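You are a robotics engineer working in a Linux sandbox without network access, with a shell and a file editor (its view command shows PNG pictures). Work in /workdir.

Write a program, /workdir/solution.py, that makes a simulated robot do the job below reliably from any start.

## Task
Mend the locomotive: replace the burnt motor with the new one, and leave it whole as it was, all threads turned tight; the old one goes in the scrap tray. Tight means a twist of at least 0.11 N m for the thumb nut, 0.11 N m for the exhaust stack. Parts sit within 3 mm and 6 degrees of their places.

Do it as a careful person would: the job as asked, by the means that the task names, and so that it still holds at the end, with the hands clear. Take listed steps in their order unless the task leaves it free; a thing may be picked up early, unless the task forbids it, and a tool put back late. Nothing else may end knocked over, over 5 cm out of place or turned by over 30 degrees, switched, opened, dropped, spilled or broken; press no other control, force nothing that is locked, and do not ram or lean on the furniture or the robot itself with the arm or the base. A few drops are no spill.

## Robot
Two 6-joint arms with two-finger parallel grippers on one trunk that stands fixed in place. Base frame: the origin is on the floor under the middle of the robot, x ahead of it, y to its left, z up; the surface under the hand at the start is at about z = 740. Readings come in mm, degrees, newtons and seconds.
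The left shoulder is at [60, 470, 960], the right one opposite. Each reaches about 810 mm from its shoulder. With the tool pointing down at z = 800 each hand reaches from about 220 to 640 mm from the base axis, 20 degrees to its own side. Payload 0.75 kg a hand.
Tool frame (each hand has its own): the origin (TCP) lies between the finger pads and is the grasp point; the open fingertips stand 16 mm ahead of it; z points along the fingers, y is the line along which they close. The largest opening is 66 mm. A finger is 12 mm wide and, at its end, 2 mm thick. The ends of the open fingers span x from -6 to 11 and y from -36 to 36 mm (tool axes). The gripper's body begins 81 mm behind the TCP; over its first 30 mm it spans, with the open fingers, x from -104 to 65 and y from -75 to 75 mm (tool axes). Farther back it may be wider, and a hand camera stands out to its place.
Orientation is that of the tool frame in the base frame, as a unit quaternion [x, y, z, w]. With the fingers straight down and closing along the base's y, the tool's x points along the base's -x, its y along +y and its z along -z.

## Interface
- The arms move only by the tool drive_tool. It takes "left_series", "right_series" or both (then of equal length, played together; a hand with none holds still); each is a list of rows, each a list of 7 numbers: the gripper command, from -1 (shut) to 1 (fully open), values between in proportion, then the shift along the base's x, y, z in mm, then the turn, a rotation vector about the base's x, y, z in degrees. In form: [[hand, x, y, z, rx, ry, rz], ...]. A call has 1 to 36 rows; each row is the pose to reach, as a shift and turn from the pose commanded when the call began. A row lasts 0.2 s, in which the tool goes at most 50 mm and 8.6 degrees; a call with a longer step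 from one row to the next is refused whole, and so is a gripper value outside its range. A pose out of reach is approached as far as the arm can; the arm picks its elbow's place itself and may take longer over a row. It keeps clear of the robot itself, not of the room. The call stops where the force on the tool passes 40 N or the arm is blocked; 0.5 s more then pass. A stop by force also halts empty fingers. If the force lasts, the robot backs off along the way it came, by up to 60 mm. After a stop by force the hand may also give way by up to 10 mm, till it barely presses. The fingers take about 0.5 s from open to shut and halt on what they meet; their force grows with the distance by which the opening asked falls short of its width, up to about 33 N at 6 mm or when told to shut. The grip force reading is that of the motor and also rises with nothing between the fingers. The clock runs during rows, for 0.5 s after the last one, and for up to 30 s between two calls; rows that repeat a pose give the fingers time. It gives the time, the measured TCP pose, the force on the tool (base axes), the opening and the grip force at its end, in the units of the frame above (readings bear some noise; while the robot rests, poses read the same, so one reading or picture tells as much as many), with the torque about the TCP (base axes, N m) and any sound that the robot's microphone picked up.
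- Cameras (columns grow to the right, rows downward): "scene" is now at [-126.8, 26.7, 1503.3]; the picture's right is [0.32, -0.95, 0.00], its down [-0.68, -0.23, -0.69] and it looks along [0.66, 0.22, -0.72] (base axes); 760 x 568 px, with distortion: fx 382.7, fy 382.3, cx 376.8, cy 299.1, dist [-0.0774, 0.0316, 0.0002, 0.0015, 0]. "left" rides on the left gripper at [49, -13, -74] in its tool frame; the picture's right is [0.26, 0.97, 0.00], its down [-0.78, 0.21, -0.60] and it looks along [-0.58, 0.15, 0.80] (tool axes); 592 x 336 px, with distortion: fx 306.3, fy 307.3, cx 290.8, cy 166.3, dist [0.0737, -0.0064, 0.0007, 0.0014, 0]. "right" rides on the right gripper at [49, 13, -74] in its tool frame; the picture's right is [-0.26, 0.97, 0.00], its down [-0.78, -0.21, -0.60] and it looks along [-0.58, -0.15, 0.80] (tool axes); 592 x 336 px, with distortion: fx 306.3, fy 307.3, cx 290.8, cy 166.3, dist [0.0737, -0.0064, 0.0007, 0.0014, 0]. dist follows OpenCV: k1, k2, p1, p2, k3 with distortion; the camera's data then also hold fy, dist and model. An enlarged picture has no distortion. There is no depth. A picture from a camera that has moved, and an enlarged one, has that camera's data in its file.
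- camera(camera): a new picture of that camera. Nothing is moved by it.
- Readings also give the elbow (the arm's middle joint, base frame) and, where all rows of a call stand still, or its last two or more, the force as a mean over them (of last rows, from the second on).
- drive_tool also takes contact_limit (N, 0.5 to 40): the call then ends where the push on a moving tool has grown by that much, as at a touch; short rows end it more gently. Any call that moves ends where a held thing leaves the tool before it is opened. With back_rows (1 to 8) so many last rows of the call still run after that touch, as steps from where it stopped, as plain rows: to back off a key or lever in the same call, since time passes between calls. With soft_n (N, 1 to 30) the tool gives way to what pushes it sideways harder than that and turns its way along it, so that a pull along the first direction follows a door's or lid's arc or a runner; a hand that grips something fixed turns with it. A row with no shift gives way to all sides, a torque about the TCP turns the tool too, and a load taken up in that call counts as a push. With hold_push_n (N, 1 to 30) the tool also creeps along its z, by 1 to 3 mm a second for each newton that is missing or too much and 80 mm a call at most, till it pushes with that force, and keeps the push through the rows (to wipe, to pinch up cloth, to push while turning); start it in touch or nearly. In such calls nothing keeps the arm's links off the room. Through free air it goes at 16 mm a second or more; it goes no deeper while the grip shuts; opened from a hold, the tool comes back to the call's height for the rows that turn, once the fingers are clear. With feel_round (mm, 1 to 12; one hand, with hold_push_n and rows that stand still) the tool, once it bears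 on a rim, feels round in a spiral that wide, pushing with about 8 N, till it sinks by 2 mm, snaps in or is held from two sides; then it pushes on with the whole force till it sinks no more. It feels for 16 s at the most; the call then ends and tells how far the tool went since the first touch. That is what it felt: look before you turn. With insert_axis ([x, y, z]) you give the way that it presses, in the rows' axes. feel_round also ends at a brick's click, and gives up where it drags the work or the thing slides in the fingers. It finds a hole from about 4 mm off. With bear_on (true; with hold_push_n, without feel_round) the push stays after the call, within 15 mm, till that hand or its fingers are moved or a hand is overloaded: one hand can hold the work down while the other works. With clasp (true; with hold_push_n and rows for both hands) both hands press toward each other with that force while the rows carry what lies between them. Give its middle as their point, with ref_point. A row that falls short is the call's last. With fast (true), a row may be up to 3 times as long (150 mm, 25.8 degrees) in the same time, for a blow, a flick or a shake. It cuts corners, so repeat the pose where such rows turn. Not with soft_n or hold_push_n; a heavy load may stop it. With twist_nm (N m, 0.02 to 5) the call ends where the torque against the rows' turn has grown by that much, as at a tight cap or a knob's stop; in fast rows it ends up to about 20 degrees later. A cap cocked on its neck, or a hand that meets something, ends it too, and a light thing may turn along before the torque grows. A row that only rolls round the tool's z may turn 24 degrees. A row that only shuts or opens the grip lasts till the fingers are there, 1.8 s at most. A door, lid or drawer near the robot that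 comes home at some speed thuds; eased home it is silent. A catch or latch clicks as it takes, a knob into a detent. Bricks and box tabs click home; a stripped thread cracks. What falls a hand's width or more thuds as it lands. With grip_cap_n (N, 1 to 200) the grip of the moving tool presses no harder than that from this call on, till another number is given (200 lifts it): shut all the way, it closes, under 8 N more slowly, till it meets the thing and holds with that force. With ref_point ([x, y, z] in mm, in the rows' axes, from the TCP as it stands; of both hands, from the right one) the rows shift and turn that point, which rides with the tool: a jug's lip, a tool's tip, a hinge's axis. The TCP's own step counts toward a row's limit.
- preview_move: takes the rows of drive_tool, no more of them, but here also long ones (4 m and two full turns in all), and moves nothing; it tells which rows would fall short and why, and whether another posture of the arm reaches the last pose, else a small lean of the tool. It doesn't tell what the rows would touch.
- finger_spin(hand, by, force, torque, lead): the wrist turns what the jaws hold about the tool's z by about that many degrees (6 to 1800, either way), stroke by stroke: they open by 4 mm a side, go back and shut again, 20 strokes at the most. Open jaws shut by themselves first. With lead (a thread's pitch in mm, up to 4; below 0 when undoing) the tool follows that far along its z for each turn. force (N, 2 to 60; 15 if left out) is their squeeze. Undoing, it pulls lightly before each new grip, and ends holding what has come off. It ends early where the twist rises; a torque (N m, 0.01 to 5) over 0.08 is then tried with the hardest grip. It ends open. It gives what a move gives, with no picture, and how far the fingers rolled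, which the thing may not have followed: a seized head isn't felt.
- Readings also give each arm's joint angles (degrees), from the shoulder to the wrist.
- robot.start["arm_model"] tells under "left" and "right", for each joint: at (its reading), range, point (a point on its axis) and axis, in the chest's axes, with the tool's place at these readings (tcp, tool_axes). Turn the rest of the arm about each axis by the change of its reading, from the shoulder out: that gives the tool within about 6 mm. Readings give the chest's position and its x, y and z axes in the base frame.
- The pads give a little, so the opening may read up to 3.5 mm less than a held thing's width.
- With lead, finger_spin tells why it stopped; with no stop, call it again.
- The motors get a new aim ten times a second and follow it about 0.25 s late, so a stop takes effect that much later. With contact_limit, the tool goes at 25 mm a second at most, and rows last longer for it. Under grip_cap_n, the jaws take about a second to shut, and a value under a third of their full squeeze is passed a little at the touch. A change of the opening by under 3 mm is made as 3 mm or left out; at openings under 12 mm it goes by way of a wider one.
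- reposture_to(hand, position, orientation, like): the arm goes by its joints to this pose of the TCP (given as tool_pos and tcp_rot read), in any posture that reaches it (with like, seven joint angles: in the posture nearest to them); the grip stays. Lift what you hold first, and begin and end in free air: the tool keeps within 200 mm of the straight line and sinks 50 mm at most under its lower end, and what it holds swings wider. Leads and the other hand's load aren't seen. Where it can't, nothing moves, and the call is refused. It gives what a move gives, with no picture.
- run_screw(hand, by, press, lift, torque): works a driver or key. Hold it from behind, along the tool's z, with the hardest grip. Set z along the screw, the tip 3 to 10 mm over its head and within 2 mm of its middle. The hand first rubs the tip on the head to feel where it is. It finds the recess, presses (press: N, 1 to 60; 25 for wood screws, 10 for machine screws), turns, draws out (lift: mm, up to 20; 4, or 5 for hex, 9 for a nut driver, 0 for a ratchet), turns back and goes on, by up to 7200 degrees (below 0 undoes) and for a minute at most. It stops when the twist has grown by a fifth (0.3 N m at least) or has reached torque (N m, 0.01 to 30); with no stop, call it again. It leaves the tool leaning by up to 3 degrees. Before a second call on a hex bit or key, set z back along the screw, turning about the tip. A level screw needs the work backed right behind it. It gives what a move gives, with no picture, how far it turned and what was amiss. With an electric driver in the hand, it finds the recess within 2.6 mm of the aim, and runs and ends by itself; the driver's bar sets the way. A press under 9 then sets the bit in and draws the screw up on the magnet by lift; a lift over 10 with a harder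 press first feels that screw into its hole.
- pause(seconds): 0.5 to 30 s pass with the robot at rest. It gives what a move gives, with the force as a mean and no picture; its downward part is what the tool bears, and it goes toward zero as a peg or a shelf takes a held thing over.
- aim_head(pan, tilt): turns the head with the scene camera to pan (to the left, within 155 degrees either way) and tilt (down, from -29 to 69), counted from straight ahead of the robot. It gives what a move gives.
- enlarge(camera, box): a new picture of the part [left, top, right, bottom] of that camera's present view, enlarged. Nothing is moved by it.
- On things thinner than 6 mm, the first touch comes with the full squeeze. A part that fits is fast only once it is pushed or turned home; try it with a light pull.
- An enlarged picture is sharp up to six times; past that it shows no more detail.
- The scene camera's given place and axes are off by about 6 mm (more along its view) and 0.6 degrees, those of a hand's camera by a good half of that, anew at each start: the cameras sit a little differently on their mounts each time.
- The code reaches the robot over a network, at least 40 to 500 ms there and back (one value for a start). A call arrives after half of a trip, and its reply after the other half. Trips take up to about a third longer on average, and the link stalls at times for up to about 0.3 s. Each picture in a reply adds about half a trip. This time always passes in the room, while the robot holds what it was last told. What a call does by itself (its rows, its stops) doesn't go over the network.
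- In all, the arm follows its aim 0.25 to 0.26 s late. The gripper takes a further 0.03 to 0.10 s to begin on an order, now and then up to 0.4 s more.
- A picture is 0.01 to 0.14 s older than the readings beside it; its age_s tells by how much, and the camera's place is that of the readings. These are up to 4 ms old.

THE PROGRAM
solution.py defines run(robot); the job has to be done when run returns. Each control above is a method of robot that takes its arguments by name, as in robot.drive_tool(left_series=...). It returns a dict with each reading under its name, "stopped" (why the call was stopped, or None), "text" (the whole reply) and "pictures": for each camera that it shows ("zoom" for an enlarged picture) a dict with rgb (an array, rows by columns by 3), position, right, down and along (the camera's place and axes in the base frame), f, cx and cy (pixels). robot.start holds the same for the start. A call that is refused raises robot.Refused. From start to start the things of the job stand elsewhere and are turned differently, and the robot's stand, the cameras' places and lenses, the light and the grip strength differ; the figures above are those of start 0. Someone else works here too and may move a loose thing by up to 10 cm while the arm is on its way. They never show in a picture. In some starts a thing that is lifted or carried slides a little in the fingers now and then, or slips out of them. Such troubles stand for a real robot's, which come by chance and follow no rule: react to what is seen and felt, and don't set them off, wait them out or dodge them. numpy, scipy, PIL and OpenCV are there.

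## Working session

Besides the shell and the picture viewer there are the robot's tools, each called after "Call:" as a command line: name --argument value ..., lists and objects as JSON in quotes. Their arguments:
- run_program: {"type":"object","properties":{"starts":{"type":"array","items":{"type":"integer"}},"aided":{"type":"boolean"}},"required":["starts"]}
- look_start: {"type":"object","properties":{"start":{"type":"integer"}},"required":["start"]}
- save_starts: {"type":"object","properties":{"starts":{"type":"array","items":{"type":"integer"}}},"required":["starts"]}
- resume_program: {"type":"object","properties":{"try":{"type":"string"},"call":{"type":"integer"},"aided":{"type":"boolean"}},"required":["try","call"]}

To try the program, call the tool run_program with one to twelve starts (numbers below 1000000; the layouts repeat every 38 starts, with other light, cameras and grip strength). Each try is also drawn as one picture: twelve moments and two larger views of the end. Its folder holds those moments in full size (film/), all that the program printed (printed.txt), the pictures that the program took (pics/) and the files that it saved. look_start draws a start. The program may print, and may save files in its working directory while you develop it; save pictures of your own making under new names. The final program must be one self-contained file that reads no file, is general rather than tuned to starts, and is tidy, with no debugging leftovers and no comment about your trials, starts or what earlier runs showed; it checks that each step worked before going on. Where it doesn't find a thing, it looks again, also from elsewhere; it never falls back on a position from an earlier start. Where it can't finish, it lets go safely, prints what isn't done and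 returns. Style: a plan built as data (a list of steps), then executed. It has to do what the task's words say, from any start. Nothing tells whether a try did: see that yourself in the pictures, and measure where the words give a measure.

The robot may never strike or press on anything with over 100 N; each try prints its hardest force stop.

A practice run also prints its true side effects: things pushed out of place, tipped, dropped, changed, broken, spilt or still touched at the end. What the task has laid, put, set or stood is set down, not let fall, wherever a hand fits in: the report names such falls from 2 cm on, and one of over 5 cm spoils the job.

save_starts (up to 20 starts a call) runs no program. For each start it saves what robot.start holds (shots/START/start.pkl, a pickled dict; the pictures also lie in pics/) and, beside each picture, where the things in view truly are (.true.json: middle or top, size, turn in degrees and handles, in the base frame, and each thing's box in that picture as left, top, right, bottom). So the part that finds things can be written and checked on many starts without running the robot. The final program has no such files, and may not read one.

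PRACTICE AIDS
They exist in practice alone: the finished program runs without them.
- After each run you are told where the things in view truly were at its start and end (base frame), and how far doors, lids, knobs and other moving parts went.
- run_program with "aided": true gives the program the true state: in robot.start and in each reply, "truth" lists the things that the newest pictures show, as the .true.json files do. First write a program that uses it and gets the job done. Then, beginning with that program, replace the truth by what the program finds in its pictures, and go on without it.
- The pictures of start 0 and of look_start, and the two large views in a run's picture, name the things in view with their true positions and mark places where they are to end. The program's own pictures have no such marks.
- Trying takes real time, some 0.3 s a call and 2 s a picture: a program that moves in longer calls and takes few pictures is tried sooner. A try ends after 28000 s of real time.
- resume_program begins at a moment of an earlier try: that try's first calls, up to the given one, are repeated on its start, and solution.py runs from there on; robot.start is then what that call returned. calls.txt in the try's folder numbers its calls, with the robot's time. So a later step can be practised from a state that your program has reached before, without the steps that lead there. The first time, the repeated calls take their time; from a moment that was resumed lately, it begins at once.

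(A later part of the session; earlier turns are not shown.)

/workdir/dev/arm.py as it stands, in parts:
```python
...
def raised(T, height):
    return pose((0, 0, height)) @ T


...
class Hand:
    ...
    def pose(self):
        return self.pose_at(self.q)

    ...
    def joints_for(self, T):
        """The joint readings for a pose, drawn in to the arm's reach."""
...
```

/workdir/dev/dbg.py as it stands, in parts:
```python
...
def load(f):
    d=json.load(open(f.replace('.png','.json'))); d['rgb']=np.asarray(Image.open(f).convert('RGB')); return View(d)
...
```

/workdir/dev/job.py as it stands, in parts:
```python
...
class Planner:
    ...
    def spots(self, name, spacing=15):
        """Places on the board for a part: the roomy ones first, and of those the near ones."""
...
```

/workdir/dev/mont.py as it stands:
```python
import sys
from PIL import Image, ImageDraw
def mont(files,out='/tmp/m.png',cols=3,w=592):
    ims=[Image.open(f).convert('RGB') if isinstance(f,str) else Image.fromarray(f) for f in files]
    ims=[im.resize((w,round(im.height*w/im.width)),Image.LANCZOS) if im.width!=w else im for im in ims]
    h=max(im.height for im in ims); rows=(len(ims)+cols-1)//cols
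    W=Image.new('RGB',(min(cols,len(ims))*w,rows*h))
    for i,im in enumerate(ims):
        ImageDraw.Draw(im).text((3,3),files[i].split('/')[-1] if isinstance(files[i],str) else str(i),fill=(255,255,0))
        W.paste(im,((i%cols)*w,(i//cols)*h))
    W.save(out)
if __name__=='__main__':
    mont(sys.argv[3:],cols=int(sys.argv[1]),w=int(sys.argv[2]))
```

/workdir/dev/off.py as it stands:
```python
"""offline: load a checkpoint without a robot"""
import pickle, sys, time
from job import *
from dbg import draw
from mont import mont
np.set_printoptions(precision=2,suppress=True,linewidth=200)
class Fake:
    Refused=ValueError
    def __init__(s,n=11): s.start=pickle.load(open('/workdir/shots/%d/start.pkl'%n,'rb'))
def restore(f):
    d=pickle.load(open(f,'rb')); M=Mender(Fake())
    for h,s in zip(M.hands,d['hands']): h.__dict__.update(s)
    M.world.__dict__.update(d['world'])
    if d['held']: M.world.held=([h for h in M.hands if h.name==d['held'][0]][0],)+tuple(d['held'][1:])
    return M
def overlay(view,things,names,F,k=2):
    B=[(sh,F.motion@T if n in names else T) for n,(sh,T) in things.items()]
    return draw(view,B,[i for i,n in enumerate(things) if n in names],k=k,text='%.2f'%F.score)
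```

Call:
run_program --starts '[0,1,2,4,12,13]' --aided true

```text
start 0: the program ran to its end; ended at 1011 s after 876 calls; force stops 0; side effects: none; picture: runs/049_start0/film.png
truly, at the start (base frame, mm): new motor middle [433.0, 360.0, 774.0], turned -34.0 degrees; engine bonnet middle [435.0, 77.0, 825.0], turned -90.0 degrees; locomotive cab middle [435.0, 173.0, 846.0], turned -90.0 degrees; exhaust stack middle [435.0, 19.0, 872.0], turned -90.0 degrees; scrap tray top [485.0, -185.0, 756.0], turned 90.0 degrees; scrap tray middle [485.0, -185.0, 763.0], turned -90.0 degrees; locomotive chassis middle [435.0, 105.0, 814.0], turned -90.0 degrees; locomotive project board middle [400.0, 105.0, 760.0], turned -90.0 degrees; locomotive leaflet middle [705.0, 75.0, 873.0], turned -89.0 degrees
truly, at the end (base frame, mm): new motor middle [433.0, 360.0, 774.0], turned -34.0 degrees; engine bonnet middle [435.0, 77.0, 825.0], turned -90.0 degrees; locomotive cab middle [435.0, 173.0, 846.0], turned -90.0 degrees; exhaust stack middle [435.0, 19.0, 872.0], turned -90.0 degrees; scrap tray top [485.0, -185.0, 756.0], turned 90.0 degrees; green t-shirt middle [601.0, -497.0, 776.0], its own corners (two of the hem, then the upper outer ends) [[681.0, -500.0, 743.0], [606.0, -519.0, 741.0], [583.0, -397.0, 741.0], [661.0, -568.0, 743.0]], the middle of its top edge [508.0, -443.0, 742.0], 17% lying open; duster middle [530.0, 663.0, 757.0], its own corners [[550.0, 675.0, 741.0], [598.0, 733.0, 741.0], [525.0, 715.0, 743.0], [504.0, 560.0, 742.0]], 33% lying open

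start 1: the program ran to its end; ended at 1113 s after 861 calls; force stops 0; side effects: none; picture: runs/049_start1/film.png
truly, at the start (base frame, mm): new motor middle [445.0, 337.0, 774.0], turned 40.0 degrees; engine bonnet middle [435.0, 27.0, 825.0], turned -90.0 degrees; locomotive cab middle [435.0, 123.0, 846.0], turned -90.0 degrees; exhaust stack middle [435.0, -31.0, 872.0], turned -90.0 degrees; scrap tray top [485.0, -235.0, 756.0], turned 90.0 degrees; locomotive chassis middle [435.0, 55.0, 814.0], turned -90.0 degrees; locomotive project board middle [400.0, 55.0, 760.0], turned -90.0 degrees; scrap tray middle [485.0, -235.0, 763.0], turned -90.0 degrees; locomotive leaflet middle [700.0, 65.0, 873.0], turned -86.0 degrees
truly, at the end (base frame, mm): new motor middle [445.0, 337.0, 774.0], turned 40.0 degrees; engine bonnet middle [435.0, 27.0, 825.0], turned -90.0 degrees; locomotive cab middle [435.0, 123.0, 846.0], turned -90.0 degrees; exhaust stack middle [435.0, -31.0, 872.0], turned -90.0 degrees; scrap tray top [485.0, -235.0, 756.0], turned 90.0 degrees; duster middle [530.0, 613.0, 757.0], its own corners [[550.0, 625.0, 741.0], [598.0, 683.0, 741.0], [525.0, 665.0, 743.0], [504.0, 510.0, 742.0]], 33% lying open; green t-shirt middle [601.0, -547.0, 776.0], its own corners (two of the hem, then the upper outer ends) [[681.0, -550.0, 743.0], [606.0, -569.0, 741.0], [583.0, -447.0, 741.0], [661.0, -618.0, 743.0]], the middle of its top edge [508.0, -493.0, 742.0], 17% lying open; scrap tray middle [485.0, -235.0, 763.0], turned -90.0 degrees

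start 2: the program ran to its end; ended at 960 s after 867 calls; force stops 0; side effects: none; picture: runs/049_start2/film.png
truly, at the start (base frame, mm): new motor middle [487.0, 141.0, 774.0], turned 122.0 degrees; engine bonnet middle [435.0, -123.0, 825.0], turned -90.0 degrees; locomotive cab middle [435.0, -27.0, 846.0], turned -90.0 degrees; exhaust stack middle [435.0, -181.0, 872.0], turned -90.0 degrees; scrap tray top [485.0, -385.0, 756.0], turned 90.0 degrees; locomotive chassis middle [435.0, -95.0, 814.0], turned -90.0 degrees; locomotive project board middle [400.0, -95.0, 760.0], turned -90.0 degrees; locomotive leaflet middle [693.0, -107.0, 873.0], turned -88.0 degrees; scrap tray middle [485.0, -385.0, 763.0], turned -90.0 degrees
truly, at the end (base frame, mm): new motor middle [487.0, 141.0, 774.0], turned 122.0 degrees; engine bonnet middle [435.0, -123.0, 825.0], turned -90.0 degrees; locomotive cab middle [435.0, -27.0, 846.0], turned -90.0 degrees; exhaust stack middle [435.0, -181.0, 872.0], turned -90.0 degrees; scrap tray top [485.0, -385.0, 756.0], turned 90.0 degrees; scrap tray middle [485.0, -385.0, 763.0], turned -90.0 degrees; duster middle [530.0, 463.0, 757.0], its own corners [[550.0, 475.0, 741.0], [598.0, 533.0, 741.0], [525.0, 515.0, 743.0], [504.0, 360.0, 742.0]], 33% lying open; green t-shirt middle [601.0, -697.0, 776.0], its own corners (two of the hem, then the upper outer ends) [[681.0, -700.0, 743.0], [606.0, -719.0, 741.0], [583.0, -597.0, 741.0], [661.0, -768.0, 743.0]], the middle of its top edge [508.0, -643.0, 742.0], 17% lying open

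start 4: the program ran to its end; ended at 988 s after 891 calls; force stops 0; side effects: none; picture: runs/049_start4/film.png
truly, at the start (base frame, mm): new motor middle [519.0, 159.0, 764.0], turned -90.0 degrees; engine bonnet middle [435.0, -73.0, 825.0], turned -90.0 degrees; locomotive cab middle [435.0, 23.0, 846.0], turned -90.0 degrees; exhaust stack middle [435.0, -131.0, 872.0], turned -90.0 degrees; scrap tray top [485.0, -335.0, 756.0], turned 90.0 degrees; locomotive chassis middle [435.0, -45.0, 814.0], turned -90.0 degrees; locomotive project board middle [400.0, -45.0, 760.0], turned -90.0 degrees; scrap tray middle [485.0, -335.0, 763.0], turned -90.0 degrees
truly, at the end (base frame, mm): new motor middle [519.0, 159.0, 764.0], turned -90.0 degrees; engine bonnet middle [435.0, -73.0, 825.0], turned -90.0 degrees; locomotive cab middle [435.0, 23.0, 846.0], turned -90.0 degrees; exhaust stack middle [435.0, -131.0, 872.0], turned -90.0 degrees; scrap tray top [485.0, -335.0, 756.0], turned 90.0 degrees; duster middle [530.0, 513.0, 757.0], its own corners [[550.0, 525.0, 741.0], [598.0, 583.0, 741.0], [525.0, 565.0, 743.0], [504.0, 410.0, 742.0]], 33% lying open; scrap tray middle [485.0, -335.0, 763.0], turned -90.0 degrees; green t-shirt middle [601.0, -647.0, 776.0], its own corners (two of the hem, then the upper outer ends) [[681.0, -650.0, 743.0], [606.0, -669.0, 741.0], [583.0, -547.0, 741.0], [661.0, -718.0, 743.0]], the middle of its top edge [508.0, -593.0, 742.0], 17% lying open

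start 12: the program ran to its end; ended at 941 s after 856 calls; force stops 0; side effects: none; picture: runs/049_start12/film.png
truly, at the start (base frame, mm): new motor middle [479.0, 236.0, 774.0], turned 152.0 degrees; engine bonnet middle [435.0, -23.0, 825.0], turned -90.0 degrees; locomotive cab middle [435.0, 73.0, 846.0], turned -90.0 degrees; exhaust stack middle [435.0, -81.0, 872.0], turned -90.0 degrees; scrap tray top [485.0, -285.0, 756.0], turned 90.0 degrees; locomotive chassis middle [435.0, 5.0, 814.0], turned -90.0 degrees; locomotive project board middle [400.0, 5.0, 760.0], turned -90.0 degrees; scrap tray middle [485.0, -285.0, 763.0], turned -90.0 degrees; locomotive leaflet middle [706.0, 7.0, 873.0], turned -95.0 degrees
truly, at the end (base frame, mm): new motor middle [479.0, 236.0, 774.0], turned 152.0 degrees; engine bonnet middle [435.0, -23.0, 825.0], turned -90.0 degrees; locomotive cab middle [435.0, 73.0, 846.0], turned -90.0 degrees; exhaust stack middle [435.0, -81.0, 872.0], turned -90.0 degrees; scrap tray top [485.0, -285.0, 756.0], turned 90.0 degrees; duster middle [530.0, 563.0, 757.0], its own corners [[550.0, 575.0, 741.0], [598.0, 633.0, 741.0], [525.0, 615.0, 743.0], [504.0, 460.0, 742.0]], 33% lying open; scrap tray middle [485.0, -285.0, 763.0], turned -90.0 degrees; green t-shirt middle [601.0, -597.0, 776.0], its own corners (two of the hem, then the upper outer ends) [[681.0, -600.0, 743.0], [606.0, -619.0, 741.0], [583.0, -497.0, 741.0], [661.0, -668.0, 743.0]], the middle of its top edge [508.0, -543.0, 742.0], 17% lying open

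start 13: the program ran to its end; ended at 1039 s after 895 calls; force stops 0; side effects: none; picture: runs/049_start13/film.png
truly, at the start (base frame, mm): new motor middle [372.0, 261.0, 774.0], turned -70.0 degrees; engine bonnet middle [435.0, 27.0, 825.0], turned -90.0 degrees; locomotive cab middle [435.0, 123.0, 846.0], turned -90.0 degrees; exhaust stack middle [435.0, -31.0, 872.0], turned -90.0 degrees; scrap tray top [485.0, -235.0, 756.0], turned 90.0 degrees; locomotive chassis middle [435.0, 55.0, 814.0], turned -90.0 degrees; locomotive project board middle [400.0, 55.0, 760.0], turned -90.0 degrees; scrap tray middle [485.0, -235.0, 763.0], turned -90.0 degrees
truly, at the end (base frame, mm): new motor middle [372.0, 261.0, 774.0], turned -70.0 degrees; engine bonnet middle [435.0, 27.0, 825.0], turned -90.0 degrees; locomotive cab middle [435.0, 123.0, 846.0], turned -90.0 degrees; exhaust stack middle [435.0, -31.0, 872.0], turned -90.0 degrees; scrap tray top [485.0, -235.0, 756.0], turned 90.0 degrees; duster middle [530.0, 613.0, 757.0], its own corners [[550.0, 625.0, 741.0], [598.0, 683.0, 741.0], [525.0, 665.0, 743.0], [504.0, 510.0, 742.0]], 33% lying open; green t-shirt middle [601.0, -547.0, 776.0], its own corners (two of the hem, then the upper outer ends) [[681.0, -550.0, 743.0], [606.0, -569.0, 741.0], [583.0, -447.0, 741.0], [661.0, -618.0, 743.0]], the middle of its top edge [508.0, -493.0, 742.0], 17% lying open; scrap tray middle [485.0, -235.0, 763.0], turned -90.0 degrees
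```

```bash
cd /workdir; cat runs/049_start0/out.txt | grep -v "ease x" | head -20; cat > /tmp/a4.py <<'E'
import sys,pickle,numpy as np,glob,collections
np.set_printoptions(precision=2,suppress=True,linewidth=220,sign=' ',floatmode='fixed')
S=collections.defaultdict(list)
for f in sorted(glob.glob('/workdir/runs/%s_start*/log.pkl'%sys.argv[1])):
    for h,y,v,n,tr in pickle.load(open(f,'rb')):
        k=np.argmax(tr[:,2]<0) if (tr[:,2]<0).any() else len(tr)-1
        a,b=tr[max(k-1,0)],tr[k]; w=a[2]/(a[2]-b[2]+1e-9) if k else 0; e=a+np.clip(w,0,1)*(b-a)
        S[y,v].append((e[0],e[1],n,np.hypot(*a[:2]),np.hypot(*b[:2])))
for k in sorted(S):
    a=np.array(S[k]); d=np.hypot(a[:,0],a[:,1])
    print(k,len(a),'mean',a[:,:2].mean(0),'rms',np.sqrt((a[:,:2]**2).mean(0)),'>1.0: %.2f >1.3: %.2f'%((d>1).mean(),(d>1.3).mean()),'calls %.1f'%a[:,2].mean(),'before %.2f after %.2f'%tuple(np.sqrt((a[:,3:]**2).mean(0))))
E
python /tmp/a4.py 049
```

```text
left 503.41996827422685 [60.8 31.2 76.3 -0.2 72.8  0.6]
left 559.9447807958094 [63.9 44.9 52.2 -0.  82.8  4.6]
left 590.2071475332998 [65.6 55.3 33.   0.2 91.9  5.6]
right 503.78638383865814 [60.7 32.1 74.7 -0.  74.   0.1]
right 560.3217317774825 [64.3 44.8 51.9  0.1 83.4  4.1]
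right 590.5883555171284 [65.6 56.6 30.9  0.1 92.8  5.6]
(-59, 'A') 36 mean [ 0.01 -0.14] rms [ 0.59  0.39] >1.0: 0.08 >1.3: 0.06 calls 8.8 before 1.19 after 1.16
(-59, 'B') 36 mean [ 0.17 -0.08] rms [ 0.65  0.25] >1.0: 0.17 >1.3: 0.08 calls 8.5 before 0.86 after 0.92
(-59, 'C') 36 mean [-0.08  0.01] rms [ 0.70  0.48] >1.0: 0.19 >1.3: 0.08 calls 6.0 before 0.95 after 0.92
(-59, 'D') 36 mean [-0.29 -0.02] rms [ 0.89  0.24] >1.0: 0.14 >1.3: 0.11 calls 8.4 before 1.18 after 1.15
(-59, 'E') 36 mean [ 0.10  0.05] rms [ 0.92  0.24] >1.0: 0.33 >1.3: 0.14 calls 6.0 before 1.07 after 1.14
(-25, 'A') 36 mean [-0.06  0.06] rms [ 0.46  0.34] >1.0: 0.08 >1.3: 0.00 calls 8.6 before 0.71 after 0.64
(-25, 'B') 36 mean [-0.02 -0.02] rms [ 0.44  0.26] >1.0: 0.06 >1.3: 0.00 calls 8.5 before 0.69 after 0.71
(-25, 'C') 36 mean [ 0.16  0.11] rms [ 0.60  0.41] >1.0: 0.17 >1.3: 0.14 calls 6.0 before 0.95 after 0.81
(-25, 'D') 36 mean [-0.05  0.05] rms [ 0.55  0.21] >1.0: 0.11 >1.3: 0.00 calls 8.0 before 0.74 after 1.05
(-25, 'E') 36 mean [ 0.07 -0.12] rms [ 0.51  0.27] >1.0: 0.06 >1.3: 0.03 calls 6.0 before 0.93 after 0.70
(40, 'A') 36 mean [ 0.12  0.00] rms [ 0.39  0.31] >1.0: 0.00 >1.3: 0.00 calls 8.1 before 0.74 after 0.77
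(40, 'B') 36 mean [-0.16  0.12] rms [ 0.41  0.31] >1.0: 0.00 >1.3: 0.00 calls 8.1 before 0.67 after 0.64
(40, 'C') 36 mean [ 0.01 -0.12] rms [ 0.34  0.35] >1.0: 0.00 >1.3: 0.00 calls 6.0 before 0.70 after 0.63
(40, 'D') 36 mean [-0.11  0.13] rms [ 0.45  0.34] >1.0: 0.06 >1.3: 0.00 calls 7.8 before 0.78 after 0.60
(40, 'E') 36 mean [ 0.06  0.01] rms [ 0.38  0.29] >1.0: 0.03 >1.3: 0.00 calls 6.0 before 0.60 after 0.56
```

```bash
cd /workdir; grep -n "STEP\|  at \|plan" runs/043_start16/out.txt | cut -c1-200; cd dev; python - <<'E'
from off import *
M=restore('/workdir/runs/043_start16/fail.pkl'); w=M.world
for k,T in w.at.items(): print(k,T[:3,3],k in w.fitted)
print(w.hands[0].frame[:3,3])
print(len(M.planner.spots('bonnet')),len(M.planner.spots('bonnet',5)))
E
sed -n 1,40p t_plan.py; awk '/STEP 7/,/STEP 8/' ../runs/043_start1/out.txt | cut -c1-220
```

```text
1:STEP 0 get_ready locomotive
12:   at None | true locomotive leaflet [246.  12. 873.] y-91 t0
14:STEP 1 set_aside cab
15:   plan cab left pitch 0 J6 [44, 33] stretch [492, 318] to [-78.6 236.2 752. ] lean [0. 0.] [0. 0.]
20:   at [-79.9 235.5 752. ] | true cab [-80. 231. 804.] y-90 t0
22:STEP 2 set_aside stack
52:   at [ -94.  -209.3  752. ] | true stack [ -93. -209.  768.] y10 t0
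54:STEP 3 set_aside bonnet
57:    end = self.fetch(name, lambda source: self.planner.transfer(name, source, spots))
59:    plan = plan_from(self.world.at[name])
61:    end = self.fetch(name, lambda source: self.planner.transfer(name, source, spots))
bonnet [  0.  -28.1 794. ] True
rear nut [  0.  18. 834.] True
front nut [  0. -46. 834.] True
ballast [  0. -14. 824.] True
burnt motor [  0. -14. 779.] True
tray [  49.2  -290.62  752.01] False
new motor [ 45.2  243.43 752.  ] False
cab [-80.56 235.43 751.98] False
stack [ -94.05 -209.29  752.  ] False
[377.34  53.92  -0.04]
0 0
"""offline: plan the whole job for each known layout"""
from off import *
import json, glob
def world_for(n):
    M=Mender(Fake(n)); tr={t['name']:t for f in glob.glob('/workdir/shots/%d/pics/*.true.json'%n) for t in (lambda d: d if isinstance(d,list) else d.get('things',d))(json.load(open(f))) if 'centre' in t}
    C=next(np.add(tr[k]['centre'],d) for k,d in (('locomotive chassis',0),('engine bonnet',(0,28,0)),('scrap tray',(-50,290,0)),('locomotive project board',(35,0,0)),('locomotive cab',(0,-68,0))) if k in tr)*(1.,1,0)
    for h in M.hands: h.frame=pose(C); h.q=h.joints_for(M.rest_pose(h))
    w=M.world; w.at['tray']=pose((50,-290,752)); m=tr.get('new motor',{'centre':C+(0,250,774),'tilt':0}); c=np.array(m['centre'])-C
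    w.at['new motor']=pose((c[0],c[1],752)) if m['tilt']<45 else pose(c,rot((0,0,m['yaw']))@rot((0,90,0)))@pose((0,0,-22.5))
    return M,C
def tell(r):
    h,g,a,b=r; return '%s%+d(%d,%d)'%(h.name[0],round(math.degrees(math.atan2(-(g[:3,:3].T@(0,0,1))[0],-g[2,2])*-1)),h.joints_for(a@g)[5],h.joints_for(b@g)[5])
def plan_all(M):
    w,p=M.world,M.planner; out=[]
    try:
      for act,name in PLAN[1:]:
        part=PARTS[name]; k=act.__name__; s=''; t=time.time()
        if k=='set_aside' and part.thread:
            h,g=p.screwing(name); end=p.spot_for(h,name,rolled(g,-STROKE)); s='%s~%.1f'%(h.name[0],np.degrees(np.arccos(min(1,-g[2,2]))))
        else:
            sp=p.spots(name) if k=='set_aside' else [w.at['tray']@pose((0,0,4))] if k=='scrap' else [pose(part.place)]
            f=(lambda T:p.onto_stud(name,T)) if k=='screw_on' else (lambda T:p.transfer(name,T,sp))
            for _ in range(3):
                r=f(w.at[name])
                if r: break
                r=p.stopover(name,f); w.at[name]=r[3]; s+='VIA '+tell(r)+'@%d,%d '%tuple(r[3][:2,3]); r=None
            s+=tell(r) if k!='screw_on' else ''; end=r[3]
        if k=='set_aside': s+='@%d,%d'%tuple(end[:2,3])+('LYING' if end[2,2]<.9 else '')
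        (w.fitted.discard if k in('scrap','set_aside') else w.fitted.add)(name)
        if time.time()-t>3: s+=' [%.0fs]'%(time.time()-t)
        w.at[name]=end; out.append(name[:2]+' '+s) if s else 0
    except Exception as e: out.append('FAIL %s %s %r'%(name,s,e))
    return ' | '.join(out)
if __name__=='__main__':
  for n in map(int,sys.argv[1:]):
    M,C=world_for(n); t=time.time(); s=plan_all(M)
    print(n,C[:2],'%.0fs'%(time.time()-t),s,flush=True)
STEP 7 scrap burnt motor
   plan burnt motor right pitch 26 J6 [132, -42] stretch [561, 538] to [  48.9 -290.3  756. ] lean [ 0. 26.] [ -0.1 -26. ]
   540 take_bearings/sight_loco loco x [ 0.   2.1  0.3 -0.1 -0.   0.4] s0.63 n899
   542 take_bearings/sight_loco loco x [ 0.   0.  -0.2 -0.1  0.  -0. ] s0.65 n888
   548 ease x6 miss [-1.  -0.  -2.9]
   555 shut gap 22.6 pad [  0.8 -14.4 812.2] tilt [-0.6 25.9]
!! 560 Trouble with the burnt motor: a pose is past a joint's limit.
  File "/workdir/dev/job.py", line 190, in travel
  File "/workdir/dev/arm.py", line 246, in move
    goal = self.joints_for(T)

== saved t560 call 560 t 919.7 real 823
   564 sight_held/sight burnt motor x [-0.6  0.8 -0.6 -0.6  0.3  0.3] s0.75 n132
   566 press (3,) {} foot [-135.9 -177.4  750.3] F [-0.6, 0.1, 5.0] | 
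   plan burnt motor right pitch 0 J6 [-1, -27] stretch [428, 493] to [  49.  -290.2  756. ] lean [-0.  0.] [-0.1  0. ]
   580 sight_loose/sight burnt motor x [ 1.9 -0.1 -1.4 -0.  -0.2  0.3] s0.71 n142
   582 sight_loose/sight burnt motor x [ 0.2  0.4 -0.4  0.1 -0.3  0.2] s0.74 n142
   591 shut gap 22.6 pad [-132.3 -176.4  784.3] tilt [-0.2 -0.6]
   599 sight_held/sight burnt motor x [ 1.1 -0.2  0.3  1.4 -0.4 -0.4] s0.47 n167
   599 sight_loose/sight tray x [ 1.7 -2.2 -1.8 -0.1 -0.   0.3] s0.81 n77
   601 press (3,) {} foot [  52.8 -287.8  753.1] F [-3.1, -2.1, 2.7] | 
   at [  49.  -290.2  756. ] | true burnt motor [  51. -287.  778.] y-30 t0
== saved s7 call 611 t 988.5 real 882
STEP 8 put_on new motor
```

```bash
cd /workdir/dev; python - <<'E'
from off import *
M=restore('/workdir/runs/043_start1/t560.pkl'); w=M.world
h,name,g=w.held; print(h.q,h.pose[:3,3],h.chain.limits)
D=pickle.load(open('/workdir/runs/043_start1/drv.pkl','rb'))
for d in D:
    if 554<d['n']<563: print(d['n'],d['by'],d['q1'],d['T'][:3,3])
T=w.at['tray']@pose((0,0,4))
for yaw in ROUND:
    P=T@pose(rotation=rot((0,0,yaw)))@inv(g)
    for z in (30,120):
        try: print(yaw,z,h.joints_for(raised(P,z)))
        except Trouble as t: print(yaw,z,t, )
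E
```

```text
[ 46.25  48.02  41.65  22.72  73.96 137.11] [ -0.82 -23.09 936.25] [[-175. -104.    2. -175. -105. -175.]
 [ 175.   70.  178.  175.  126.  175.]]
555 g [ 46.22  53.88  53.08  25.69  57.45 130.35] [  1.01 -21.94 819.64]
556 steer [ 46.18  53.94  51.52  25.21  59.2  130.82] [  2.21 -21.4  826.5 ]
557 steer [ 46.33  53.9   50.32  24.5   60.93 132.57] [  1.24 -21.26 832.  ]
558 steer [ 46.34  53.52  50.11  24.4   61.35 132.81] [  1.39 -20.94 837.  ]
559 move [ 46.31  50.31  52.13  24.37  62.16 133.11] [ -2.28 -24.68 858.77]
560 move [ 46.25  48.02  41.65  22.72  73.96 137.11] [ -0.82 -23.09 936.25]
561 move [ 46.25  50.21  28.78  21.64  84.25 140.84] [ -0.07 -23.63 981.16]
562 move [41.53 21.14 89.34 28.91 80.67 68.63] [-128.46 -179.62  931.43]
0 30 [ 23.23  56.6   46.43  13.8  102.61  26.84]
0 120 [ 23.22  52.93  36.2   14.59 116.28  29.44]
30 30 [ 28.04  59.37  40.96   2.79 107.2    1.82]
30 120 [ 28.03  57.16  28.02   2.66 122.34   1.48]
60 30 [ 32.75  55.06  49.42  -7.95 100.2  -22.75]
60 120 [ 32.74  50.86  40.12  -8.72 113.4  -25.71]
90 30 a pose is past a joint's limit
90 120 a pose is past a joint's limit
120 30 [ 38.59  38.38  81.63 -24.2   68.21 -64.62]
120 120 [ 38.58  31.03  76.03 -22.29  79.75 -70.82]
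150 30 [ 37.77  30.6   96.21 -29.18  49.19 -86.82]
150 120 [ 37.76  22.04  90.96 -23.95  61.11 -95.54]
180 30 [  33.45   25.16  106.15  -24.83   31.22 -119.86]
180 120 [  33.44   15.65  100.94  -16.4    44.65 -130.22]
210 30 a pose is past a joint's limit
210 120 a pose is past a joint's limit
240 30 [ 20.11  26.18 104.34  35.39  34.86 119.74]
240 120 [ 20.1   16.86  99.14  27.22  47.8  130.24]
270 30 [16.63 32.33 93.06 36.38 53.43 90.58]
270 120 [16.62 24.05 87.78 31.99 65.17 98.68]
300 30 [16.57 40.45 77.76 30.68 72.3  69.32]
300 120 [16.56 33.41 71.99 29.29 83.82 75.12]
330 30 [19.11 49.13 61.04 23.07 89.46 49.08]
330 120 [ 19.11  43.51  53.9   23.34 101.51  53.3 ]
```

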